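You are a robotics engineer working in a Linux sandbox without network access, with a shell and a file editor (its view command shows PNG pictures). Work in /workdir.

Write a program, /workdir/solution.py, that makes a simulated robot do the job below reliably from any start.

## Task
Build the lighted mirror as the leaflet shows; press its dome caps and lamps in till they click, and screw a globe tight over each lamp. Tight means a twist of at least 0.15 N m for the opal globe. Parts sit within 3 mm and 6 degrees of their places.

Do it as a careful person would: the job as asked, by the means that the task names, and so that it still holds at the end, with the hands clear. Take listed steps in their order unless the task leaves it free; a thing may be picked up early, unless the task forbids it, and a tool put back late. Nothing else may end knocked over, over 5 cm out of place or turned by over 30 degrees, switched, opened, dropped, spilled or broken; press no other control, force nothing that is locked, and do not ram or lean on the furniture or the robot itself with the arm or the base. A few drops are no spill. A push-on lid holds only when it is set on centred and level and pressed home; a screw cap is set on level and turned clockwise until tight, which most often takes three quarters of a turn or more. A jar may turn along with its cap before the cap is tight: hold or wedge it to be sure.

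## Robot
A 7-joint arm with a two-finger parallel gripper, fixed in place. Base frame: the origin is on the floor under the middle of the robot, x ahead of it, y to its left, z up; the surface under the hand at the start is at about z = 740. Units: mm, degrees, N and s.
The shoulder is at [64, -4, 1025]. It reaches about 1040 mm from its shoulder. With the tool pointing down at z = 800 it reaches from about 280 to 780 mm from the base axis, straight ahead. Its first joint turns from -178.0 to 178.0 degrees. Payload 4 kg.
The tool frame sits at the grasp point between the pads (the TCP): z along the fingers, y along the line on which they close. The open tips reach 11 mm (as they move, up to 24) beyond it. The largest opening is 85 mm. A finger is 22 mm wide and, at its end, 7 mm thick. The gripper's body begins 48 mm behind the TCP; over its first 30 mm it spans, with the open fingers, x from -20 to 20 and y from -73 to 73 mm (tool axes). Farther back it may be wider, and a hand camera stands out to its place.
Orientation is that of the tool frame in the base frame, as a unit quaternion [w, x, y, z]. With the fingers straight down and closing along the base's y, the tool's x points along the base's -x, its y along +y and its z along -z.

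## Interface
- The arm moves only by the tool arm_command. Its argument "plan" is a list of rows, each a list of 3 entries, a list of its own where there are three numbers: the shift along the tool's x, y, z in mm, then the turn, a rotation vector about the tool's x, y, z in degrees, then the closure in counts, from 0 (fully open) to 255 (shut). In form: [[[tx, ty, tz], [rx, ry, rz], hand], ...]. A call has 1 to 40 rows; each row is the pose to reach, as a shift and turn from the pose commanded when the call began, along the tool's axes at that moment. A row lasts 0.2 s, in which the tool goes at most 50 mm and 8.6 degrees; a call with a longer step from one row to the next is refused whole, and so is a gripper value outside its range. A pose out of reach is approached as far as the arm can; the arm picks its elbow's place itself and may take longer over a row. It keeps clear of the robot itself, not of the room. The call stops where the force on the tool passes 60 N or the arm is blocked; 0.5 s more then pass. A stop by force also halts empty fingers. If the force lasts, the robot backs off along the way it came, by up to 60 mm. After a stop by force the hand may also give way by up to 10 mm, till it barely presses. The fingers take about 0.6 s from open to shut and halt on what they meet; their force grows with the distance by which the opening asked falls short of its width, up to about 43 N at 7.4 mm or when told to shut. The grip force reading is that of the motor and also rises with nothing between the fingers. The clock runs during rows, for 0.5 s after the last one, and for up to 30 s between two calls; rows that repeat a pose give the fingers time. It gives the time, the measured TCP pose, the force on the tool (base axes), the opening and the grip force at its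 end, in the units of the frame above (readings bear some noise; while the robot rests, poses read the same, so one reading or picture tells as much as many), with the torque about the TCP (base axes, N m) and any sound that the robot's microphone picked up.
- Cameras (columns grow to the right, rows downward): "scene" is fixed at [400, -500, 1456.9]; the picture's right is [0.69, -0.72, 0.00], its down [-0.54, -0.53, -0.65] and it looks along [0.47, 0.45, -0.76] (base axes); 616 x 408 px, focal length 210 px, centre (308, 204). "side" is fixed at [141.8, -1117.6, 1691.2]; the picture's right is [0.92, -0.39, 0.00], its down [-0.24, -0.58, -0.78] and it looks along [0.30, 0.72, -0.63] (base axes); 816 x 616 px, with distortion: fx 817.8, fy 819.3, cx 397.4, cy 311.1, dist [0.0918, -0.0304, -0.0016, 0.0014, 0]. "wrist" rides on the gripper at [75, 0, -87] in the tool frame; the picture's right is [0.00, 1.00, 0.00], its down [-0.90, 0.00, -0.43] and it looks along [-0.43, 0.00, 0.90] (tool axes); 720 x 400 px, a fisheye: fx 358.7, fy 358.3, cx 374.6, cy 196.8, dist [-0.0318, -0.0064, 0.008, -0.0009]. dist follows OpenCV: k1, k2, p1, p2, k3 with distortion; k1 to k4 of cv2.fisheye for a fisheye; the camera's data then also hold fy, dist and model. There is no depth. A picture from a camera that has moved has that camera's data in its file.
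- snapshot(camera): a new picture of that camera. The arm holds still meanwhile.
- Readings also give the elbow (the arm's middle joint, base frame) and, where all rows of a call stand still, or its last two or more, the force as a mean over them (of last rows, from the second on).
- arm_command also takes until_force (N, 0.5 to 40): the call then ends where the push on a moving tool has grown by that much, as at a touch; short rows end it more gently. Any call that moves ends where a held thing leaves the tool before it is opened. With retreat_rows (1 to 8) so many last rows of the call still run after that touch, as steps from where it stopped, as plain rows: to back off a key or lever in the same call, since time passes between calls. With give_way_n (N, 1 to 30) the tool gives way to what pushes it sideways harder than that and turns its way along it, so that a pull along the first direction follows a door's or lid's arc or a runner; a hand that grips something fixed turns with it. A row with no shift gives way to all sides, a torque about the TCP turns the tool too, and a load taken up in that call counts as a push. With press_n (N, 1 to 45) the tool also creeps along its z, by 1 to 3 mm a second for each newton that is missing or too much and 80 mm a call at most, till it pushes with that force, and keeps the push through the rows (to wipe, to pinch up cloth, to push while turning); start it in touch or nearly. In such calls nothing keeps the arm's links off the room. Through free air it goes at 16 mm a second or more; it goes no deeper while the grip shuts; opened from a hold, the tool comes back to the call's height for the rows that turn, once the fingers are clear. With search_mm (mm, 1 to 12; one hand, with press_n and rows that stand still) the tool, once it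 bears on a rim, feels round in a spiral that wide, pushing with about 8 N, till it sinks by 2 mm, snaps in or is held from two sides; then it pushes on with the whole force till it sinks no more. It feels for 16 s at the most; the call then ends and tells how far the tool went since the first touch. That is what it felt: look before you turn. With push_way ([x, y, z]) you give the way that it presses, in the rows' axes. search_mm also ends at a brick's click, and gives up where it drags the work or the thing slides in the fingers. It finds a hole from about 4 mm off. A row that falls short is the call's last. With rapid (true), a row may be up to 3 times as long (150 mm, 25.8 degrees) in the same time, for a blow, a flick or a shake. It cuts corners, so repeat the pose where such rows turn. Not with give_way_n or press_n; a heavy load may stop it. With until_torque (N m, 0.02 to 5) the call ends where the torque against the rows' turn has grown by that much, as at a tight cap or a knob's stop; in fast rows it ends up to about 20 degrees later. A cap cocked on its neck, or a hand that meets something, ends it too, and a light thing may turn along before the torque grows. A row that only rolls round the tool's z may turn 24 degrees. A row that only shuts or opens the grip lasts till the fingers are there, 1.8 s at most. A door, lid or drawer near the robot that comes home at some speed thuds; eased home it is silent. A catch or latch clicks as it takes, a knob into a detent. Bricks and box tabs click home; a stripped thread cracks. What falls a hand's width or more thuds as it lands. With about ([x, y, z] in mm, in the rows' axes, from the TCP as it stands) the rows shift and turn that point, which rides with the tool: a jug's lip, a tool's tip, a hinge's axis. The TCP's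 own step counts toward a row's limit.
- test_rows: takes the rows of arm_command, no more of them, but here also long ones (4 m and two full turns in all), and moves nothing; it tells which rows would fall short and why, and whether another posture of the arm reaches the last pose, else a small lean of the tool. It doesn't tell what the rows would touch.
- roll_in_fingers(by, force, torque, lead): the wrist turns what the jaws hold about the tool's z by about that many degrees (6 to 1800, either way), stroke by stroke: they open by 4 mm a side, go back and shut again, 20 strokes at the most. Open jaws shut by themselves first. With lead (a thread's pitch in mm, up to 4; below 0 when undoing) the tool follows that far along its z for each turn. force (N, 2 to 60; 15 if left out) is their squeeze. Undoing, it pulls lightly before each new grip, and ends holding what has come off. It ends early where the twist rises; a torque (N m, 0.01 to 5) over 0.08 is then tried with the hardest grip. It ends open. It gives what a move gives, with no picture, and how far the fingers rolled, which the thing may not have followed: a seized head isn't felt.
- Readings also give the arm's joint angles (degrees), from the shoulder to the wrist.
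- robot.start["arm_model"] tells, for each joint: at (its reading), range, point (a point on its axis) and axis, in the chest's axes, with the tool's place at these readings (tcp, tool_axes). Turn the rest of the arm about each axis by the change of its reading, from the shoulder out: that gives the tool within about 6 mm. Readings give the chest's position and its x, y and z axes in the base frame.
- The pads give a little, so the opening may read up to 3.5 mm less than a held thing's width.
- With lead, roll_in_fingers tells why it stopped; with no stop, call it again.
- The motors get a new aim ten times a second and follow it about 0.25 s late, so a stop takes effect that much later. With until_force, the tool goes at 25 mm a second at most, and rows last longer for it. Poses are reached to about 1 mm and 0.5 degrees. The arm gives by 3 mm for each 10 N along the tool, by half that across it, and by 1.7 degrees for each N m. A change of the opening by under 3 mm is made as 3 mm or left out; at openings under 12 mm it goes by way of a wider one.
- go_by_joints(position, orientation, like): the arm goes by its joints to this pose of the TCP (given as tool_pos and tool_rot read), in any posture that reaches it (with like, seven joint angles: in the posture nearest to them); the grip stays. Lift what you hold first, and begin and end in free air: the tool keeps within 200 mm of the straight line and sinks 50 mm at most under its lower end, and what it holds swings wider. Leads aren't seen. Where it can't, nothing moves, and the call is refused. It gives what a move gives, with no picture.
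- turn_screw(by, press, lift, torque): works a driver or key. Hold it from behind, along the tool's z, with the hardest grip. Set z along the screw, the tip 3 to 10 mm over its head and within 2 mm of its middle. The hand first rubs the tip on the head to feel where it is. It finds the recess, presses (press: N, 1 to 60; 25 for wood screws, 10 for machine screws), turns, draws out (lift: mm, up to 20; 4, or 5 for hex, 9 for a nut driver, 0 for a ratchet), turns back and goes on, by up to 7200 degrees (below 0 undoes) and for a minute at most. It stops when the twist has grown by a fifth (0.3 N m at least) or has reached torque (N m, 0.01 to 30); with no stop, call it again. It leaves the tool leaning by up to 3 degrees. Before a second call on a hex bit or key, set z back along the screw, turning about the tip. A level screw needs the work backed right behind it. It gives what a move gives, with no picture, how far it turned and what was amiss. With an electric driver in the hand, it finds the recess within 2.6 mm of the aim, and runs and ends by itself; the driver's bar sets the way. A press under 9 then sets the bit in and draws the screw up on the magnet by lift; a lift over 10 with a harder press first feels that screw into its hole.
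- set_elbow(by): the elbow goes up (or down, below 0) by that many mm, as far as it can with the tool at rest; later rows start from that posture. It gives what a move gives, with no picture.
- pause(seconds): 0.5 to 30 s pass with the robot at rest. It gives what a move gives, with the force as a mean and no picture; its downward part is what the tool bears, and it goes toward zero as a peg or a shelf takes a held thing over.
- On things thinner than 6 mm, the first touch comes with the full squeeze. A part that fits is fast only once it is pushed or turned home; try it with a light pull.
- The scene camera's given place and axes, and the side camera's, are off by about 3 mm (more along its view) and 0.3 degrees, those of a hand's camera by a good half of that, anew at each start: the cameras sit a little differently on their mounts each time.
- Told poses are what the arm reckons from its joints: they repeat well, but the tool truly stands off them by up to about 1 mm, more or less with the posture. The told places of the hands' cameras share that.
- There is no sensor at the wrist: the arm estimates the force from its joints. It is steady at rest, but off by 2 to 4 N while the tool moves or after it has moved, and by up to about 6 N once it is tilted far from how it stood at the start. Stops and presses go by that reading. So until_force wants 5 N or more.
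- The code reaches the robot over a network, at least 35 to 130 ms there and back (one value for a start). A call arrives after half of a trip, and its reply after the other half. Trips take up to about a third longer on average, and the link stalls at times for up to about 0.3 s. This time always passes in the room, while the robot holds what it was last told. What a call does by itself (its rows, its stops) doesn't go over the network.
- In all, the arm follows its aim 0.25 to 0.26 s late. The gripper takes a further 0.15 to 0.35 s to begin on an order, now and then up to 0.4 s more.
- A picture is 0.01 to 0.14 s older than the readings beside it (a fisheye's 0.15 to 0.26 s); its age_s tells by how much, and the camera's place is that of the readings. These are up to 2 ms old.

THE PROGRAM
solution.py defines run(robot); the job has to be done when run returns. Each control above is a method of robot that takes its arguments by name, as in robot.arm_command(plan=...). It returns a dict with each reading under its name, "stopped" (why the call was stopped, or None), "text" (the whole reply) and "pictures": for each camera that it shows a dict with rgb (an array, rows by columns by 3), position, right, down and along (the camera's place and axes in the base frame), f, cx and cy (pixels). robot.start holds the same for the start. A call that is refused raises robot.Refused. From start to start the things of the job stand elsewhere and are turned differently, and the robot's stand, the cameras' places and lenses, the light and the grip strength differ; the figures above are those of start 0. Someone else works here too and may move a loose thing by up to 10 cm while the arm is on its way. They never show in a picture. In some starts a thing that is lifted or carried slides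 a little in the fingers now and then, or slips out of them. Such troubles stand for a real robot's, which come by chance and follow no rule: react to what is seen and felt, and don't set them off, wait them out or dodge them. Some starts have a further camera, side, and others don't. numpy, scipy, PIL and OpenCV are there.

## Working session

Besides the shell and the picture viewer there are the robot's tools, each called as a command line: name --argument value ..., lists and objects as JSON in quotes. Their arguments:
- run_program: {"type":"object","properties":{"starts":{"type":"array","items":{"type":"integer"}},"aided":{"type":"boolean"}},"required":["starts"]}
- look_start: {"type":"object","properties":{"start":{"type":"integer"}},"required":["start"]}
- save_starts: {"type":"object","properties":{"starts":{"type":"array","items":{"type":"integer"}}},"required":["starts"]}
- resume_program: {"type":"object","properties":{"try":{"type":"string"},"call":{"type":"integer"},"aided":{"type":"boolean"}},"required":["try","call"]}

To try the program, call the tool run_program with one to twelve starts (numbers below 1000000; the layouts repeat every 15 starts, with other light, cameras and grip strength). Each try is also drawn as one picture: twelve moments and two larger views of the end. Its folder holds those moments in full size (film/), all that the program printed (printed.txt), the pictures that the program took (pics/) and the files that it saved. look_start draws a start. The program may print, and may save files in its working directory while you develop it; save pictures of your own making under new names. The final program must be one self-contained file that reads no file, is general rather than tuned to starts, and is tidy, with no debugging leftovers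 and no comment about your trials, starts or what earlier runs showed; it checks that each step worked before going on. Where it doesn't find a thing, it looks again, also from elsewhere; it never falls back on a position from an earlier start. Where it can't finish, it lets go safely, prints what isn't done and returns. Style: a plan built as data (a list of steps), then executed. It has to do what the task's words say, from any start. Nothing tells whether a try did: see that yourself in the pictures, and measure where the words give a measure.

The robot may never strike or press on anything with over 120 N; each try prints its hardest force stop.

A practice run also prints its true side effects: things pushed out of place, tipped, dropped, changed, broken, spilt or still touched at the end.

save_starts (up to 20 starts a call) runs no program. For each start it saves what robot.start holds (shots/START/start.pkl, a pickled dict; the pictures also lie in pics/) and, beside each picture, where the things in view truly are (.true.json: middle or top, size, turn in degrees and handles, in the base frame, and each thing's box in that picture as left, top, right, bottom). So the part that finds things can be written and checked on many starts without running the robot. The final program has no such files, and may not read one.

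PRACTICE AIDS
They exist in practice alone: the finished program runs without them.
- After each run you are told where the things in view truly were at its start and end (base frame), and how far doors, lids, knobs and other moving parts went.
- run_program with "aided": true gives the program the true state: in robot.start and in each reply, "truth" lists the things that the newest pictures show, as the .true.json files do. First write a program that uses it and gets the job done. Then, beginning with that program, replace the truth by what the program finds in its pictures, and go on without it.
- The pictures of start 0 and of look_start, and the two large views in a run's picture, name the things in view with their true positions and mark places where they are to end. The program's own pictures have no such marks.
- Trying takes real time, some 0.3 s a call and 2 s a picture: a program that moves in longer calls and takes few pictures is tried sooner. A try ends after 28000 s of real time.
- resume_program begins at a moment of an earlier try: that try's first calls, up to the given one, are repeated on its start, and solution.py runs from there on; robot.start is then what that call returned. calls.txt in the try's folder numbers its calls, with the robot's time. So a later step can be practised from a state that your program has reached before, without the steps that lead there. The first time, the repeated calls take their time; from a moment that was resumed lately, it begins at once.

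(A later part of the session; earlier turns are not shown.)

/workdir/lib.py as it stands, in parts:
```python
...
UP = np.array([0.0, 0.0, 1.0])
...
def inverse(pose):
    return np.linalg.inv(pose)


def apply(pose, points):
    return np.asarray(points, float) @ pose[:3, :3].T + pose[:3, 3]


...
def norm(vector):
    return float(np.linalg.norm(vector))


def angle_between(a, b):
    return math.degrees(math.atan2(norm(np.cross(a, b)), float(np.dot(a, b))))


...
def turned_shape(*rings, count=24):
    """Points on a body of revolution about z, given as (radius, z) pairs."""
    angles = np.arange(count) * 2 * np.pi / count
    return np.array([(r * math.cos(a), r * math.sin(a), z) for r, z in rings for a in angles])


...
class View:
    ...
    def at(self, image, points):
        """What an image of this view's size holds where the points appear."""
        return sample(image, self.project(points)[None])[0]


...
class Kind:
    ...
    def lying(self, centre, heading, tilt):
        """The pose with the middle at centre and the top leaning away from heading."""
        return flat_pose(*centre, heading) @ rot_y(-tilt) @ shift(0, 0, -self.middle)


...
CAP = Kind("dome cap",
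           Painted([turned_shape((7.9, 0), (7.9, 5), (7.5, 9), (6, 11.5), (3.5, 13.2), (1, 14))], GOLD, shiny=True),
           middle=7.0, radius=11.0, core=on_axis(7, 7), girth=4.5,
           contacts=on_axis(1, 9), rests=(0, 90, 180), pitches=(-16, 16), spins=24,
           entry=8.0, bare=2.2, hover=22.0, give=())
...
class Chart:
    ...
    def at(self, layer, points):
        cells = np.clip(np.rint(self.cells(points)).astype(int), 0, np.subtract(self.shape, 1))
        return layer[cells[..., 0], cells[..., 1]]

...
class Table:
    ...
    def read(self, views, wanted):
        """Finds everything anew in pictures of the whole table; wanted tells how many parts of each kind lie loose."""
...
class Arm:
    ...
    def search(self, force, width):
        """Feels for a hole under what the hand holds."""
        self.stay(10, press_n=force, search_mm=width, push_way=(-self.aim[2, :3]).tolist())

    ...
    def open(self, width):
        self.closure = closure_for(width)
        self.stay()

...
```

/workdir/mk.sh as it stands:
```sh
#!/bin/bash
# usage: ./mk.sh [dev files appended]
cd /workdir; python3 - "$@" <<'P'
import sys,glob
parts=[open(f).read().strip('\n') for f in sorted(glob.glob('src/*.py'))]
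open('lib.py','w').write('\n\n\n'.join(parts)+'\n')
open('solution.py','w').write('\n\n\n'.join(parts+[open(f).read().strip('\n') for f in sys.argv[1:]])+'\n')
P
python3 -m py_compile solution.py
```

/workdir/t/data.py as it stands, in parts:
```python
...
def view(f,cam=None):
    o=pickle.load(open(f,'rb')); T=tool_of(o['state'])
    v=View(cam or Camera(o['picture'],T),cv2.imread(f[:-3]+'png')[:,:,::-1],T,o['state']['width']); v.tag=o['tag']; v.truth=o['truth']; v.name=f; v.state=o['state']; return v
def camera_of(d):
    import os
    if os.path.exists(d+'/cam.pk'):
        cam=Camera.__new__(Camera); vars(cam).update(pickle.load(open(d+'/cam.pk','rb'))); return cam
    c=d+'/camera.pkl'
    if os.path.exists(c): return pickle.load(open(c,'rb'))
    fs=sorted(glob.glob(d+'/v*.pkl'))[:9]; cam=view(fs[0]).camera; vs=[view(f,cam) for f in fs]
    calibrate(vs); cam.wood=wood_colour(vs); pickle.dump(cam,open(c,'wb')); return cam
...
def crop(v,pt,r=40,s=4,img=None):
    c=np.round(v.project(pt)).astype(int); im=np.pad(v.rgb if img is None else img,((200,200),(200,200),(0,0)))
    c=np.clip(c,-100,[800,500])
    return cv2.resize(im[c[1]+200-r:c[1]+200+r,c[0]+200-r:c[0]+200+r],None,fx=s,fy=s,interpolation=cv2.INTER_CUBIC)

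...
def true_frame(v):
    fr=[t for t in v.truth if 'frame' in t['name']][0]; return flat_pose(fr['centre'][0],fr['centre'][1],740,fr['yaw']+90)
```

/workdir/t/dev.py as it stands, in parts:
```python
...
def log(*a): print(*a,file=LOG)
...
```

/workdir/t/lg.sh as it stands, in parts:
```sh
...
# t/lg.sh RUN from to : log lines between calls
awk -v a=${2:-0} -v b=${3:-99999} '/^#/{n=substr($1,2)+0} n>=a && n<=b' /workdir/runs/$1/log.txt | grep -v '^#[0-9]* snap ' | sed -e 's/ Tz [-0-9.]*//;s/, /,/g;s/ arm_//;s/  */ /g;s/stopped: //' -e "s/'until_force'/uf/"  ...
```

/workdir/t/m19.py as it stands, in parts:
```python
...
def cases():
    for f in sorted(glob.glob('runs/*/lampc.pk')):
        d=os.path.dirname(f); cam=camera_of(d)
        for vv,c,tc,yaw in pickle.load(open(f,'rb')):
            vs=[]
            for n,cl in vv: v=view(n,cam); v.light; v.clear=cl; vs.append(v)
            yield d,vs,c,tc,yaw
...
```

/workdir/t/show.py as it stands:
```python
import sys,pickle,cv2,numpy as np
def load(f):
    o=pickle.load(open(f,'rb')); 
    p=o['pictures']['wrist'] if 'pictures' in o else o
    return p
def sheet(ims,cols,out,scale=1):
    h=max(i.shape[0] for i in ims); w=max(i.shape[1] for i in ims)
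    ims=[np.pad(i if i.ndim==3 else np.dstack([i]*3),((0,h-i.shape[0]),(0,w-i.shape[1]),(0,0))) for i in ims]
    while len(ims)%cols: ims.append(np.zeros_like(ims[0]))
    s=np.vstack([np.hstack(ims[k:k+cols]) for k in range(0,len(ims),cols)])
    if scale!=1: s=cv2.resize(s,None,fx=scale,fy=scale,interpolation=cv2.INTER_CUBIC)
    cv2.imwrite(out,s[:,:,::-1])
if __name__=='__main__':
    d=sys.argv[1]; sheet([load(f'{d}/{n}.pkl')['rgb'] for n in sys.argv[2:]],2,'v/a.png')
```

```bash
cd /workdir && cat t/data.py t/m9.py t/g1.py t/c10.py; grep -n "snap part\|snap hover\|inspected" runs/022_start47/log.txt | sed -n 1,24p | cut -c1-130
```

```text
import sys,glob,pickle,cv2,numpy as np
sys.path.insert(0,'/workdir'); sys.path.insert(0,'/workdir/t')
from lib import *
from show import sheet
np.set_printoptions(precision=2,suppress=True,linewidth=200)
def tool_of(st):
    w,x,y,z=st['tool_rot']; p=shift(*st['tool_pos']); p[:3,:3]=Rotation.from_quat([x,y,z,w]).as_matrix(); return p
def view(f,cam=None):
    o=pickle.load(open(f,'rb')); T=tool_of(o['state'])
    v=View(cam or Camera(o['picture'],T),cv2.imread(f[:-3]+'png')[:,:,::-1],T,o['state']['width']); v.tag=o['tag']; v.truth=o['truth']; v.name=f; v.state=o['state']; return v
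def camera_of(d):
    import os
    if os.path.exists(d+'/cam.pk'):
        cam=Camera.__new__(Camera); vars(cam).update(pickle.load(open(d+'/cam.pk','rb'))); return cam
    c=d+'/camera.pkl'
    if os.path.exists(c): return pickle.load(open(c,'rb'))
    fs=sorted(glob.glob(d+'/v*.pkl'))[:9]; cam=view(fs[0]).camera; vs=[view(f,cam) for f in fs]
    calibrate(vs); cam.wood=wood_colour(vs); pickle.dump(cam,open(c,'wb')); return cam
def views(d,tag=None):
    cam=camera_of(d)
    return [view(f,cam) for f in sorted(glob.glob(d+'/v*.pkl')) if tag is None or pickle.load(open(f,'rb'))['tag'].startswith(tag)]
def crop(v,pt,r=40,s=4,img=None):
    c=np.round(v.project(pt)).astype(int); im=np.pad(v.rgb if img is None else img,((200,200),(200,200),(0,0)))
    c=np.clip(c,-100,[800,500])
    return cv2.resize(im[c[1]+200-r:c[1]+200+r,c[0]+200-r:c[0]+200+r],None,fx=s,fy=s,interpolation=cv2.INTER_CUBIC)

def overlay(v,pts,s=2,col=(0,255,0),im=None):
    if im is None: im=cv2.resize(v.rgb,None,fx=s,fy=s,interpolation=cv2.INTER_CUBIC)
    for p in pts: cv2.circle(im,tuple(np.round(((p+.5)*s-.5)*16).astype(int)),12,col,-1,cv2.LINE_AA,4)
    return im
def true_frame(v):
    fr=[t for t in v.truth if 'frame' in t['name']][0]; return flat_pose(fr['centre'][0],fr['centre'][1],740,fr['yaw']+90)
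# re-read later surveys of a run with the seated parts of that moment
from t.m3 import *
import re,os
K={k.name:k for k in(CAP,LAMP,GLOBE)}
def surveys(d):
    out=[]; seated={}; kind=at=None; snaps=[]
    for l in open(d+'/log.txt'):
        if l.startswith('=== STEP'):
            if at: seated[(kind,at)]=flat_pose(*at,SEAT_HEIGHT,90)
            kind=K.get(' '.join(l.split()[3:5])); at=None
        elif l.startswith('= present'): at=tuple(int(x) for x in re.findall(r'-?\d+',l)[:2])
        elif 'snap survey' in l: snaps.append(int(l.split()[0][1:]))
        elif l.startswith('= table'):
            out.append((snaps[-12:],dict(seated),kind is not None))
    return out
def later(d,k,first=None):
    cam=camera_of(d); snaps,seated,home=surveys(d)[k]; f=d+'/first.pk'
    if not os.path.exists(f):
        T,_,_=read(d); T.loose=[]; pickle.dump(T,open(f,'wb'))
    T=pickle.load(open(f,'rb')); T.pane_home=home; T.move_frame(T.frame); T.seated=seated
    vs=[view(d+'/v%04d.pkl'%n,cam) for n in snaps]
    return T,vs,{k:c-sum(q is k for q,_ in seated) for k,c in COUNTS.items()}
CASES={'021_start37':[(LAMP,619,-32,773)],'021_start40':[(LAMP,569,40,773),(LAMP,560,12,791)],'021_start33':[(LAMP,648,-96,773)],
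 '021_start30':[(GLOBE,614,-142,790)],'021_start35':[(GLOBE,475,-487,790)],'021_start41':[(GLOBE,580,39,790)],'021_start43':[(GLOBE,542,-150,788)]}
if __name__=='__main__':
    for r in sys.argv[2:] or CASES:
        for k in eval(sys.argv[1]):
            T,vs,w=later('runs/'+r,k); kind=CASES[r][0][0]; w={q:n*(q is kind) for q,n in w.items()}; t=time.time(); T.read(vs,w); I=inverse(T.frame)
            print(r,k,'%.0fs'%(time.time()-t),[(apply(I,p.centre).round().tolist(),round(p.likeness,2),round(p.tilt),min(round(norm(p.centre-c[1:])) for c in CASES[r])) for p in T.loose],flush=True)
from t.m3 import *
import types,os
def fake_arm(d):
    st=pickle.load(open('shots/0/start.pkl','rb')); a=Arm(types.SimpleNamespace(start=st)); a.camera=camera_of(d); return a
def describe(g,T):
    if g.tool is None: return 'NONE'
    p=math.degrees(math.asin(g.tool[2,0])); h=wrap(bearing(g.tool[:3,1])+90-bearing(T.frame[:3,0]))
    return 'c %.2f head %d pitch %d open %.0f sq %d alpha %d rdy %d in-tool %s'%(g.cost,h,p,g.opening,g.hold.square,g.hold.pitch,g.hold.ready,apply(g.hold.pose,(0,0,g.hold.kind.middle)).round(1))
def table(d):
    f=d+'/table.pk'; K={k.name:k for k in(CAP,LAMP,GLOBE)}
    if not os.path.exists(f):
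        T,vs,t=read(d); L=[(p.kind.name,p.pose,p.likeness) for p in T.loose]; T.loose=[]; pickle.dump((T,L),open(f,'wb'))
    T,L=pickle.load(open(f,'rb')); T.loose=[Part(K[n],p,l) for n,p,l in L]; T.pane_home=True; T.move_frame(T.frame)
    for p in T.loose: p.pose=T.grounded(p)
    return T
if __name__=='__main__':
  for d in sys.argv[2:]:
    print(d); d='runs/'+d; T=table(d); a=fake_arm(d); P=Planner(a,T); I=inverse(T.frame)
    for p in list(T.loose):
        if p.kind.name.split()[1][0] not in sys.argv[1]: continue
        T.seated={(LAMP,at):flat_pose(*at,SEAT_HEIGHT,90) for at in SOCKETS} if p.kind is GLOBE else {}
        t=time.time(); r=T.relief(p); g=P.grasp(p,r); t1=time.time()-t; s=''
        if g.tool is not None and not g.hold.ready:
            a.aim=g.tool; t=time.time(); s=P.resting_place(g.hold,True,p.centre); s='| rest %.2f %s %.1fs'%(s.cost,apply(I,s.tool[:3,3]).round(),time.time()-t)
        print(p.kind.name[-5:],apply(I,p.centre).round(),'t%d'%p.tilt,describe(g,T),'%.1fs'%t1,s,flush=True)
from t.c4 import *
import time
for d,fs,c,x in cases():
    vs=[view(f,camera_of(d)) for f in fs[:2]]; T=Table(true_frame(vs[0]) if any('frame' in t['name'] for t in vs[0].truth) else np.eye(4)); 
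    if x['centre'][2]>765: T.pane_home=True; T.frame=flat_pose(596,-106,740,0); T.chart.level=740; T.move_frame(T.frame)
    t=time.time(); p=measure(CAP,T.uncluttered(vs,c),c); e=p.centre-x['centre']
    if abs(p.tilt-x['tilt'])>10 or x['tilt']>20 or p.likeness<.85 or norm(e[:2])>1.8 or c[2]>765: print(d[-7:],fs[0][-8:],x['tilt'],round(p.tilt),round(p.likeness,2),e.round(1),round(bearing(p.pose[:3,2])-x['yaw']),'%.1fs'%(time.time()-t))
64:#51 snap part cap 420 -256 745
66:#54 snap part cap 420 -256 745
67:= inspected dome cap [-179.3 -252.1    7. ] tilt 0.0 like 1.00 dTRUE [ 0.5 -0.   0. ] tilt 0 yaw 88.0
70:#57 snap hover
119:#109 snap part cap 409 -196 745
121:#112 snap part cap 409 -196 745
122:= inspected dome cap [-191.2 -192.4    7. ] tilt 0.0 like 1.00 dTRUE [-0.4  0.3  0. ] tilt 0 yaw -45.0
125:#115 snap hover
170:#166 snap part cap 638 -110 770
173:#170 snap part cap 638 -110 770
174:= inspected dome cap [  35.6 -106.4   29. ] tilt 0.0 like 0.68 dTRUE [0.5 0.7 0. ] tilt 180 yaw -66.0
177:#173 snap hover
236:#234 snap part cap 392 -253 749
239:#238 snap part cap 392 -253 749
240:= inspected dome cap [-206.2 -248.     7. ] tilt 0.0 like 0.62 dTRUE [1.9 1.6 0. ] tilt 180 yaw 160.0
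243:#241 snap hover
303:#302 snap part cap 620 -393 754
306:#306 snap part cap 620 -393 754
307:= inspected dome cap [  19.1 -389.5   15. ] tilt 0.0 like 1.00 dTRUE [-0.   0.2  0. ] tilt 0 yaw 91.0
311:#310 snap hover
380:#384 snap part cap 422 -253 746
382:#387 snap part cap 422 -253 746
383:= inspected dome cap [-178.9 -249.6    7. ] tilt 0.0 like 1.00 dTRUE [ 0.5 -0.1  0. ] tilt 0 yaw 97.0
386:#390 snap hover
```

```bash
cd /workdir && ./mk.sh && cat > t/c11.py <<'E'
from t.data import *
d='runs/022_start47'; cam=camera_of(d); ims=[]
for n,c in ((166,(636,-112,769)),(170,(636,-112,769)),(173,(636,-112,769)),(234,(392,-253,747)),(238,(392,-253,747)),(241,(392,-253,747)),(51,(420,-256,747)),(57,(420,-256,747))):
    v=view(d+'/v%04d.pkl'%n,cam); t=min([t for t in v.truth if 'cap' in t['name'] and 'lamp' not in t['name']],key=lambda t:norm(np.array(t['centre'])-c)); c=np.array(t['centre'],float)
    print(n,c,t['tilt'],angle_between(v.eye-c,UP),norm(v.eye-c))
    ims.append(crop(v,c,30,4))
cv2.imwrite('v/a.png',np.vstack([np.hstack(ims[:4]),np.hstack(ims[4:])])[:,:,::-1])
E
timeout 100 python -m t.c11; cat t/c4.py | head -20
```

```text
166 [ 636. -112.  769.] 180 28.47813651346567 203.50498555296093
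170 [ 636. -112.  769.] 180 29.29750316438813 186.6503343276793
173 [ 636. -112.  769.] 180 24.197653276448595 166.11843411390555
234 [ 392. -253.  747.] 180 28.546647688438778 203.78333430737962
238 [ 392. -253.  747.] 180 31.522979835463236 204.07675626214245
241 [ 392. -253.  747.] 180 25.92531645883084 166.58231374849422
51 [ 419. -257.  747.] 0 32.21693837369017 202.0175748546209
57 [ 419. -257.  747.] 0 26.387829696062866 168.03189192596656
# all cap inspections with truth -> cache
from t.data import *
import os
def cases(pattern='runs/01[2-9]_start*',kind='cap'):
    out=[]
    for d in sorted(glob.glob(pattern)):
        if not os.path.exists(d+'/cam.pk'): continue
        fs=sorted(glob.glob(d+'/v*.pkl')); tags=[pickle.load(open(f,'rb')) for f in fs]
        i=0
        while i<len(fs)-1:
            t=tags[i]['tag']
            if t.startswith('part '+kind) and tags[i+1]['tag']==t:
                c=np.array(t.split()[2:],float); ts=[x for x in (tags[i+1]['truth'] or []) if kind in x['name']]
                if ts:
                    x=min(ts,key=lambda x:norm(x['centre']-c))
                    if norm(x['centre']-c)<14: out.append((d,fs[i:i+2]+([fs[i+2]] if i+2<len(fs) and tags[i+2]['tag']=='hover' else []),c,x))
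                i+=2
            else: i+=1
    return out
if __name__=='__main__':
```

View /workdir/v/a.png

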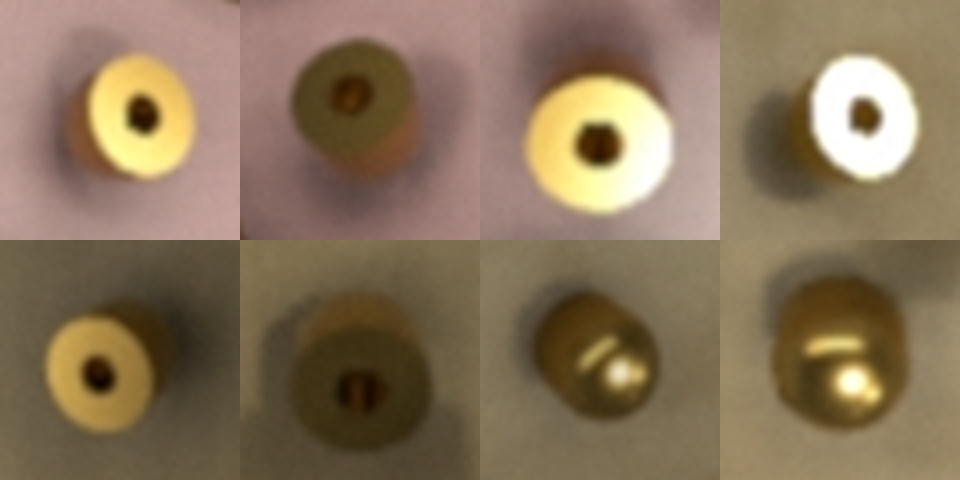

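```bash
cd /workdir && cat > t/c12.py <<'E'
from t.c4 import *
import time
cs=cases('runs/02[12]_start*')+cases('runs/01[56]_start7')+cases('runs/016_start1*')
pickle.dump(cs,open('t/capcases.pk','wb'))
print(len(cs), np.unique([round(x['tilt']/10)*10 for _,_,_,x in cs],return_counts=True))
E
timeout 550 python -m t.c12
```

```text
227 (array([  0,  90, 110, 180]), array([193,  19,   2,  13]))
```

```bash
cd /workdir && cat > t/c13.py <<'E'
from t.data import *
cs=pickle.load(open('t/capcases.pk','rb'))
def hole(v,pose,ch):
    img=v.rgb[...,ch].astype(np.float32); best=9
    hole=np.vstack([turned_shape((1.3,0),count=8),[(0,0,0)]]); ring=turned_shape((4.2,0),(6,0),count=16)
    for dx in np.arange(-3,3.1,.75):
        for dy in np.arange(-3,3.1,.75):
            h,r=(v.at(img,apply(pose,p+(dx,dy,0))) for p in(hole,ring))
            best=min(best,np.median(h)/(np.percentile(r,10)+1))
    return best
res={}
for d,fs,c,x in cs:
    cam=camera_of(d); t=round(x['tilt']/90)*90
    if t==90: continue
    pose=CAP.lying(np.array(x['centre'],float),0,180)
    r=[[hole(view(f,cam),pose,ch) for f in fs[:2]] for ch in (0,1)]
    res.setdefault(t,[]).append((np.array(r).round(2).tolist(),d[-11:],fs[0][-8:-4]))
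for r in res[180]: print(180,r)
for r in sorted(res[0],key=lambda r:min(r[0][1]))[:14]: print(0,r)
E
timeout 550 python -m t.c13
```

```text
180 ([[0.4399999976158142, 0.47999998927116394], [0.3199999928474426, 0.28999999165534973]], '021_start30', '0106')
180 ([[0.4399999976158142, 0.5600000023841858], [0.3400000035762787, 0.27000001072883606]], '021_start30', '0188')
180 ([[0.4300000071525574, 0.550000011920929], [0.3100000023841858, 0.2800000011920929]], '021_start30', '0240')
180 ([[0.44999998807907104, 0.5], [0.3199999928474426, 0.25999999046325684]], '021_start30', '0339')
180 ([[0.4300000071525574, 0.44999998807907104], [0.3100000023841858, 0.20999999344348907]], '021_start30', '0391')
180 ([[0.3100000023841858, 0.25999999046325684], [0.20999999344348907, 0.09000000357627869]], '021_start30', '0506')
180 ([[0.27000001072883606, 0.2199999988079071], [0.14000000059604645, 0.14000000059604645]], '021_start37', '0050')
180 ([[0.23999999463558197, 0.7599999904632568], [0.1599999964237213, 0.5099999904632568]], '022_start47', '0166')
180 ([[0.3799999952316284, 0.25999999046325684], [0.25999999046325684, 0.1599999964237213]], '022_start47', '0234')
180 ([[0.17000000178813934, 0.4300000071525574], [0.10000000149011612, 0.20999999344348907]], '022_start47', '0653')
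180 ([[0.15000000596046448, 0.20999999344348907], [0.07000000029802322, 0.09000000357627869]], '022_start52', '0223')
180 ([[0.1899999976158142, 0.11999999731779099], [0.05000000074505806, 0.05000000074505806]], '022_start59', '0249')
180 ([[0.25999999046325684, 0.14000000059604645], [0.10000000149011612, 0.05999999865889549]], '/015_start7', '0109')
0 ([[0.6899999976158142, 1.0299999713897705], [0.6800000071525574, 1.0299999713897705]], '021_start37', '0279')
0 ([[0.6700000166893005, 0.9300000071525574], [0.6899999976158142, 0.9399999976158142]], '021_start32', '0129')
0 ([[0.6700000166893005, 0.7599999904632568], [0.6899999976158142, 0.7900000214576721]], '022_start47', '0302')
0 ([[0.6899999976158142, 0.949999988079071], [0.6899999976158142, 0.9599999785423279]], '022_start58', '0365')
0 ([[0.9300000071525574, 0.6899999976158142], [1.0, 0.699999988079071]], '/015_start7', '0087')
0 ([[0.6800000071525574, 0.9300000071525574], [0.7099999785423279, 0.9599999785423279]], '022_start59', '0182')
0 ([[0.7099999785423279, 0.7900000214576721], [0.7099999785423279, 0.8399999737739563]], '016_start11', '0246')
0 ([[0.699999988079071, 1.0199999809265137], [0.7200000286102295, 1.059999942779541]], '021_start33', '0094')
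0 ([[1.0700000524520874, 0.7400000095367432], [1.0299999713897705, 0.7200000286102295]], '022_start50', '0217')
0 ([[0.9200000166893005, 0.7300000190734863], [0.949999988079071, 0.7200000286102295]], '022_start52', '0108')
0 ([[0.8299999833106995, 0.7300000190734863], [0.8500000238418579, 0.7200000286102295]], '022_start58', '0227')
0 ([[0.8600000143051147, 0.7799999713897705], [0.8600000143051147, 0.7300000190734863]], '021_start32', '0051')
0 ([[0.7799999713897705, 1.0700000524520874], [0.7300000190734863, 1.0299999713897705]], '021_start37', '0174')
0 ([[1.1200000047683716, 0.7300000190734863], [0.9599999785423279, 0.7300000190734863]], '021_start42', '0104')
```

```bash
cd /workdir && for r in 47 54 59 55 58; do echo "--- $r"; grep -n -B11 "did not click" runs/022_start$r/log.txt | grep -v 'snap \|frame fit' | sed -e 's/ Tz [-0-9.]*//;s/, /,/g;s/ arm_//;s/  */ /g;s/stops so far.*61 N//;s/ j \[[-0-9,]*\]//;s/^[0-9]*[-:]//' -e "s/'until_force'/uf/" | cut -c1-190; done
```

```text
--- 47
= truth-hold in tool axes [-0.6 -0.4 1.6] tilt 4 (mine 0.0) yaw 91.0 (mine -90.2)
#1039 3 t 1714.7 r3158 [591.2,122.9,816.3] F [-0.8,0.3,-0.8] w 13.6 
= present (0,114) at [ -8.6 128.8 61.4] head 119 pitch -39
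#1040 13 {uf: 7.0} t 1716.9 r3162 [591.7,123.2,808.9] F [-2.5,0.6,0.9] w 13.6  stopped in row 8: TOUCH
= lowered 7.5 [0.7 0.8]
#1041 10 {'press_n': 10,'search_mm': 3} t 1730.0 r3196 [592.2,121.2,800.6] F [-0.5,1.1,0.8] w 14.1 the tool went since the first touch: [0.7,-2.0,-8.0]  stopped in row 10: it sank and bears 
#1042 23 {uf: 26} t 1733.8 r3205 [592.4,121.5,799.3] F [-1.5,1.6,2.1] w 14.1  stopped in row 15: TOUCH
= lowered -1.3 [0.2 0.3]
#1043 30 {uf: 38} t 1738.4 r3215 [592.6,121.6,797.6] F [-2.0,1.2,3.3] w 14.1  stopped in row 20: TOUCH
= lowered -1.7 [0.4 0.4]
!!! TROUBLE the capsule lamp did not click
--- 54
= truth-hold in tool axes [-0.4 -0.4 1.5] tilt 3 (mine 0.3) yaw -92.0 (mine -89.8)
#450 3 t 740.1 r1494 [682.6,138.8,817.3] F [2.1,0.5,-0.2] w 14.1
= present (82,114) at [81.6 95.7 62.3] head -91 pitch -39
#451 13 {uf: 7.0} t 742.8 r1499 [682.1,138.2,807.7] F [2.5,0.2,-0.6] w 14.1 stopped in row 10: TOUCH
= lowered 5.4 [-0.2 -1. ]
#452 10 {'press_n': 10,'search_mm': 3} t 760.4 r1541 [681.8,140.8,802.5] F [-0.7,-8.1,6.8] w 14.1 the tool went since the first touch: [-0.4,2.2,-0.5]
#453 23 {uf: 26} t 765.2 r1551 [682.7,143.0,797.7] F [0.1,-1.5,4.2] w 14.1 stopped in row 21: TOUCH
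= lowered -4.8 [0.9 2.2]
#454 30 {uf: 38} t 770.6 r1563 [682.9,141.9,796.4] F [0.9,-1.0,4.0] w 14.1 stopped in row 24: TOUCH
= lowered -1.3 [1.1 1.1]
!!! TROUBLE the capsule lamp did not click
-
= truth-hold in tool axes [ 0.3 -0.1 0.8] tilt 2 (mine 0.1) yaw 91.0 (mine 90.2)
#702 3 t 1175.9 r2217 [512.8,171.7,816.8] F [-2.2,-0.7,2.5] w 14.1
= present (-82,114) at [-87.4 130. 61. ] head 108 pitch -39
#703 13 {uf: 7.0} t 1178.1 r2221 [512.2,172.3,809.3] F [-2.5,-1.0,2.0] w 14.1 stopped in row 8: TOUCH
= lowered 8.3 [0.1 0.7]
#704 10 {'press_n': 10,'search_mm': 3} t 1190.6 r2249 [510.6,175.9,801.9] F [-2.3,-1.4,3.2] w 14.1 the tool went since the first touch: [-1.7,3.6,-7.4] stopped in row 10: it sank and bears a
#705 23 {uf: 26} t 1194.1 r2257 [511.1,175.7,801.0] F [-2.7,-1.2,3.9] w 14.1 stopped in row 15: TOUCH
= lowered -0.9 [ 0.5 -0.2]
#706 30 {uf: 38} t 1199.6 r2269 [510.9,175.8,793.2] F [-2.5,-1.6,4.8] w 14.1 stopped in row 24: TOUCH
= lowered -7.8 [ 0.3 -0.1]
!!! TROUBLE the capsule lamp did not click
--- 59
= truth-hold in tool axes [-0.2 -0.1 1.5] tilt 5 (mine 0.2) yaw 89.0 (mine 87.0)
#769 3 t 1210.0 r2211 [601.4,26.0,818.9] F [1.7,2.0,1.1] w 14.1
= present (0,114) at [ -3.5 131.4 63. ] head 101 pitch -40
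#770 13 {uf: 7.0} t 1212.3 r2215 [601.3,27.2,811.2] F [1.8,1.5,1.1] w 14.1 stopped in row 9: TOUCH
= lowered 8.2 [0.3 0.3]
#771 10 {'press_n': 10,'search_mm': 3} t 1229.4 r2259 [602.3,24.0,806.0] F [1.8,0.8,5.1] w 14.1 the tool went since the first touch: [1.0,-3.5,-5.1]
#772 23 {uf: 26} t 1233.7 r2268 [602.9,19.6,799.6] F [0.4,1.9,1.3] w 14.1 stopped in row 19: TOUCH
= lowered -6.4 [ 0.6 -4.4]
#773 30 {uf: 38} t 1237.9 r2277 [602.9,19.5,799.4] F [-1.0,1.8,4.1] w 14.1 stopped in row 18: TOUCH
= lowered -0.2 [ 0.6 -4.5]
!!! TROUBLE the capsule lamp did not click
--- 55
= truth-hold in tool axes [ 4.9 -0.9 -3.2] tilt 94 (mine 0.1) yaw 135.0 (mine 89.9)
#277 3 t 442.4 r892 [517.0,50.0,809.5] F [0.0,0.7,-0.9] w 14.4
= present (-80,60) at [-82.2 55.5 55.6] head 59 pitch 0
#278 13 {uf: 7.0} t 445.3 r898 [517.3,49.9,799.6] F [-1.7,0.5,0.8] w 14.4 stopped in row 11: TOUCH
= lowered 4.0 [-0.1 0.3]
#279 23 {uf: 26} t 449.8 r911 [521.4,53.5,790.2] F [-2.8,1.7,1.5] w 14.0 stopped in row 20: TOUCH
= lowered -9.4 [4.1 3.8]
#280 30 {uf: 38} t 453.7 r921 [521.4,53.5,790.0] F [-0.8,-1.6,2.5] w 14.0 stopped in row 17: TOUCH
= lowered -0.2 [4.1 3.8]
!!! TROUBLE the dome cap did not click
--- 58
= truth-hold in tool axes [ 1.8 -0.2 0.3] tilt 7 (mine 0.2) yaw 72.0 (mine 8.8)
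#619 3 t 971.2 r2032 [672.8,-53.8,806.3] F [2.3,1.9,-6.8] w 15.6
= present (80,60) at [78.4 60.1 51.9] head 0 pitch 0
#620 13 {uf: 7.0} t 974.4 r2039 [672.3,-53.0,792.6] F [2.1,2.6,-3.9] w 15.6
= lowered 0.7 [0.6 0.2]
#621 23 {uf: 26} t 978.0 r2047 [672.2,-53.0,792.6] F [-1.4,0.4,-5.6] w 15.6 stopped in row 15: TOUCH
= lowered 2.7 [0.5 0.2]
#622 30 {uf: 38} t 983.3 r2058 [673.9,-53.2,789.5] F [-1.0,-0.3,-6.5] w 15.6 stopped in row 24: TOUCH
= lowered -3.1 [2.2 0. ]
!!! TROUBLE the dome cap did not click
```

```bash
cd /workdir && f(){ sed -e 's/ Tz [-0-9.]*//;s/, /,/g;s/ arm_//;s/  */ /g;s/stops so far.*61 N//;s/ j \[[-0-9,]*\]//;s/^[0-9]*[-:]//' -e "s/'until_force'/uf/" | cut -c1-170; }; for r in 47 54 59; do echo "--- $r"; grep -n -A9 "did not click" runs/022_start$r/log.txt | grep -v 'snap \|frame fit' | f | head -14; done; echo; cat > t/s1.py <<'E'
# statistics of lamp insertions: truth tilt at hover, height at touch, outcome
import re,glob,sys
for d in sorted(glob.glob('runs/'+sys.argv[1])):
    L=open(d+'/log.txt').read().split('\n'); kind=None; out=[]
    for i,l in enumerate(L):
        if l.startswith('=== STEP'): kind=l.split()[4]
        if l.startswith('= present') and kind==sys.argv[2]:
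            th=[x for x in L[i-6:i] if 'truth-hold' in x]; tilt=re.search(r'tilt (\d+)',th[-1]).group(1) if th else '?'
            s='';
            for x in L[i+1:i+12]:
                if x.startswith('= lowered'): s+=x.split()[2]+' '
                if 'search_mm' in x: s+='S '
                if 'heard' in x: s+='*'
                if 'TROUBLE' in x: s+='FAIL'; break
                if x.startswith('=== ') : break
            out.append('t%s p%s:%s'%(tilt,l.split()[-1],s.strip()))
    print(d[5:],' | '.join(out))
E
python t/s1.py '022*' lamp
```

```text
--- 47
!!! TROUBLE the capsule lamp did not click
#1044 5 t 1740.0 r3218 [593.0,119.6,836.2] F [-0.9,0.6,-0.6] w 14.1 
= rest 5.06 at [-189. -303.8 24.2] head -119 pitch 50
#1045 set_ 0 {'by': 300} t 1742.2 r3222 [593.1,120.0,836.1] F [-0.7,1.3,-1.1] w 13.6 out of reach,approached as far as the arm can: row 1 
#1047 28 t 1748.6 r3232 [446.4,-217.4,839.1] F [-0.9,3.1,0.7] w 13.6 
#1048 12 t 1751.7 r3237 [405.9,-308.2,795.7] F [-2.4,3.1,1.3] w 13.6 
#1049 16 {uf: 7.0} t 1755.0 r3242 [407.2,-308.3,765.3] F [-2.5,2.4,4.4] w 13.6  stopped in row 14: TOUCH
= lowered 1.1 [0.4 0.3]
#1050 3 t 1756.3 r3244 [407.2,-308.4,765.3] F [-2.9,2.5,3.9] w 13.6 
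#1051 1 t 1757.5 r3246 [407.1,-308.5,765.6] F [-1.3,1.9,1.7] w 28.8 
--- 54
!!! TROUBLE the capsule lamp did not click
#455 5 t 772.2 r1566 [683.1,142.0,835.0] F [1.2,0.6,-1.9] w 14.1
= rest 4.52 at [-152.8 -346.4 25.6] head -120 pitch 50
#457 17 t 777.0 r1574 [451.5,-304.8,795.8] F [0.2,-0.3,0.4] w 14.1
#458 16 {uf: 7.0} t 780.7 r1579 [451.5,-305.1,764.0] F [1.5,0.9,1.6] w 14.1 stopped in row 16: TOUCH
= lowered -1.6 [ 0.9 -0.8]
#459 3 t 782.0 r1581 [451.4,-305.2,764.0] F [1.4,0.6,1.3] w 14.1
#460 1 t 783.2 r1582 [451.4,-305.2,764.0] F [1.2,0.6,0.9] w 28.5
#461 6 t 785.0 r1584 [451.2,-305.8,814.5] F [0.0,0.8,-0.3] w 28.5
#462 set_ 0 {'by': 300} t 788.0 r1587 [451.3,-305.3,814.5] F [1.8,-0.1,-0.8] w 28.5 out of reach,approached as far as the arm can: row 1
-
!!! TROUBLE the capsule lamp did not click
#707 5 t 1201.2 r2272 [509.8,176.2,831.7] F [-2.1,0.4,1.2] w 14.1
= rest 4.79 at [-151.8 -305.8 23.9] head -120 pitch 50
--- 59
!!! TROUBLE the capsule lamp did not click
#774 5 t 1239.4 r2281 [602.8,21.0,838.7] F [1.7,1.7,-0.1] w 14.1
= rest 4.15 at [-172.5 -248.3 24.4] head 33 pitch 49
#775 set_ 0 {'by': 300} t 1241.3 r2284 [602.8,20.8,838.7] F [2.1,1.4,0.4] w 14.1 out of reach,approached as far as the arm can: row 1
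#777 22 t 1246.7 r2294 [410.9,-342.9,793.1] F [0.6,-0.1,0.0] w 14.1
#778 16 {uf: 7.0} t 1249.5 r2298 [410.6,-343.1,768.4] F [0.9,0.1,1.1] w 14.1 stopped in row 11: TOUCH
= lowered 4.0 [-0.4 -0.3]
#779 3 t 1250.6 r2300 [410.6,-343.0,768.4] F [0.8,0.2,0.9] w 14.1
#780 1 t 1251.8 r2301 [410.6,-343.0,768.4] F [0.9,0.3,0.4] w 28.9
#781 6 t 1253.5 r2303 [411.0,-343.3,818.7] F [1.1,0.9,-1.1] w 28.9

022_start46 t1 p-45:FAIL | t0 p-45:6.4 S *-6.7 | t1 p-45:0.9 *-5.3 | t2 p-38:1.5 *-4.4 | t1 p-45:0.9 *-5.2 | t1 p-45:1.0 *-5.3
022_start47 t1 p-38:FAIL | t0 p-30:1.4 *2.2 | t1 p-39:7.1 S *-2.1 | t2 p-45:8.0 S *-4.2 | t4 p-39:7.5 S -1.3 -1.7 FAIL | t1 p-38:1.1 *-4.4 | t2 p-39:1.4 *-6.6 | t2 p-38:7.6 S *-9.8
022_start48 t2 p-39:FAIL | t2 p-38:1.4 *-1.7 | t2 p-39:0.7 *1.5 | t1 p-44:6.2 S *-1.9 | t1 p-38:1.0 *1.5 | t0 p-44:1.4 *2.0 | t1 p-38:7.0 S *-1.6
022_start50 t1 p-45:FAIL | t0 p-30:8.9 S *-1.2 | t1 p-45:2.0 *-8.5 | t1 p-45:1.0 *-6.3 | t2 p-42:0.9 *-8.0 | t1 p-45:1.2 *-3.6 | t2 p-44:6.8 S *-4.7
022_start52 t0 p-44:FAIL | t0 p-22:6.4 S *-1.3 | t2 p-39:1.3 *-6.3 | t1 p-45:1.4 *-6.3 | t1 p-29:7.5 S *-5.7 | t1 p-45:1.5 *-6.7 | t3 p-39:1.3 *-10.5
022_start54 t1 p-45:FAIL | t0 p-30:7.2 S *-1.1 | t3 p-39:5.4 S -4.8 -1.3 FAIL | t1 p-45:1.2 *-0.4 | t1 p-45:1.0 *-2.3 | t0 p-45:0.9 *-5.3 | t1 p-45:1.5 *-3.8 | t2 p-39:8.3 S -0.9 -7.8 FAIL | t1 p-44:1.4 *-1.7
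022_start55 t0 p-45:FAIL | t2 p-29:9.1 S *-1.2 | t2 p-38:1.5 *-6.2 | t2 p-38:6.5 S *-2.8 | t2 p-39:2.4 *-1.9 | t1 p-45:1.1 *-3.7 | t2 p-38:6.8 S *-4.3
022_start56 
022_start57 t1 p-45:FAIL | t1 p-44:1.2 *-0.2 | t1 p-45:0.8 *-0.5 | t0 p-45:1.3 *-1.1 | t2 p-38:1.0 *-1.1 | t0 p-45:1.0 *-1.8 | t1 p-29:1.9 *-1.5
022_start58 t7 p-43:FAIL | t2 p-38:7.2 S *-1.9 | t1 p-37:6.9 S *-1.4 | t0 p-45:1.2 *1.6 | t4 p-40:6.4 S *-2.2 | t2 p-38:1.2 *1.5 | t1 p-30:6.8 S *-1.3
022_start59 t2 p-39:FAIL | t0 p-37:8.3 S *-3.1 | t1 p-38:1.3 *-2.1 | t2 p-38:0.9 *-3.6 | t0 p-29:1.2 *-7.4 | t5 p-40:8.2 S -6.4 -0.2 FAIL | t3 p-39:7.3 S -7.0 *-1.5 | t1 p-45:6.1 S *-8.3
```

```bash
cd /workdir && cat runs/02[12]_start*/log.txt runs/016*/log.txt | grep -o "heard: [a-z ,]*" | sed 's/stop.*//' | sort | uniq -c; cat > t/c14.py <<'E'
from t.data import *
cs=pickle.load(open('t/capcases.pk','rb')); ims=[]
for d,fs,c,x in cs:
    if x['centre'][2]>765:
        cam=camera_of(d); vs=[view(f,cam) for f in fs[:2]]; F=true_frame(vs[1]) if any('frame' in t['name'] for t in vs[1].truth) else true_frame(vs[0])
        l=apply(inverse(F),x['centre']).round()
        if abs(l[0])<98 and abs(l[1])<78:
            print(len(ims),d[-11:],fs[0][-8:-4],l,x['tilt']); ims.append(np.hstack([crop(v,np.array(x['centre'],float),32,2) for v in vs]))
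while len(ims)%4: ims.append(ims[0]*0)
cv2.imwrite('v/a.png',np.vstack([np.hstack(ims[i:i+4]) for i in range(0,len(ims),4)])[:,:,::-1])
E
timeout 200 python -m t.c14
```

```text
      1 heard: pop
      4 heard: snap
    308 heard: snap 
      2 heard: thud
      3 heard: thud 
0 021_start30 0667 [-87. -74.  33.] 0
1 021_start32 0151 [57. 34. 33.] 0
2 021_start32 0195 [57. 34. 33.] 0
3 021_start37 0152 [-20. -63.  33.] 0
4 021_start41 0108 [  3. -19.  33.] 0
5 021_start42 0104 [-19. -64.  33.] 0
6 021_start43 0185 [ 79. -61.  34.] 0
7 022_start46 0160 [80. 60. 34.] 0
8 022_start46 0238 [-60. -62.  33.] 0
9 022_start47 0438 [-80.  60.  34.] 0
10 022_start47 0494 [80. 60. 34.] 0
11 022_start47 0518 [ 80. -60.  34.] 0
12 022_start47 0563 [ 80. -60.  34.] 0
13 022_start47 0608 [ 80. -60.  34.] 0
14 022_start48 0157 [79. 59. 34.] 0
15 022_start50 0150 [80. 60. 34.] 0
16 022_start50 0194 [80. 60. 34.] 0
17 022_start52 0130 [81. 60. 34.] 0
18 022_start52 0174 [81. 60. 34.] 0
19 022_start54 0176 [80. 60. 34.] 0
20 022_start54 0220 [80. 60. 34.] 0
21 022_start54 0265 [80. 60. 34.] 0
22 022_start54 0310 [80. 60. 34.] 0
23 022_start55 0184 [80. 60. 34.] 0
24 022_start55 0262 [-70.  20.  34.] 109
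25 022_start56 0230 [-7. 70. 33.] 0
26 022_start56 0252 [80. 60. 34.] 0
27 022_start56 0307 [80. 60. 34.] 0
28 022_start56 0373 [80. 60. 34.] 0
29 022_start56 0428 [80. 60. 34.] 0
30 022_start56 0483 [80. 60. 34.] 0
31 022_start56 0618 [81. 60. 34.] 0
32 022_start56 0676 [81. 61. 38.] 3
33 022_start56 0744 [80. 61. 36.] 1
34 022_start56 0801 [80. 61. 34.] 0
35 022_start57 0153 [80. 60. 34.] 0
36 022_start57 0197 [80. 60. 34.] 0
37 022_start58 0173 [80. 59. 33.] 0
38 022_start58 0274 [80. 60. 33.] 0
39 022_start58 0321 [80. 60. 33.] 0
40 022_start58 0387 [81. 60. 33.] 0
41 022_start58 0443 [80. 60. 33.] 0
42 022_start58 0487 [80. 60. 33.] 0
43 022_start58 0543 [80. 59. 33.] 0
44 022_start58 0601 [80. 61. 33.] 0
45 022_start59 0160 [80. 60. 34.] 0
```

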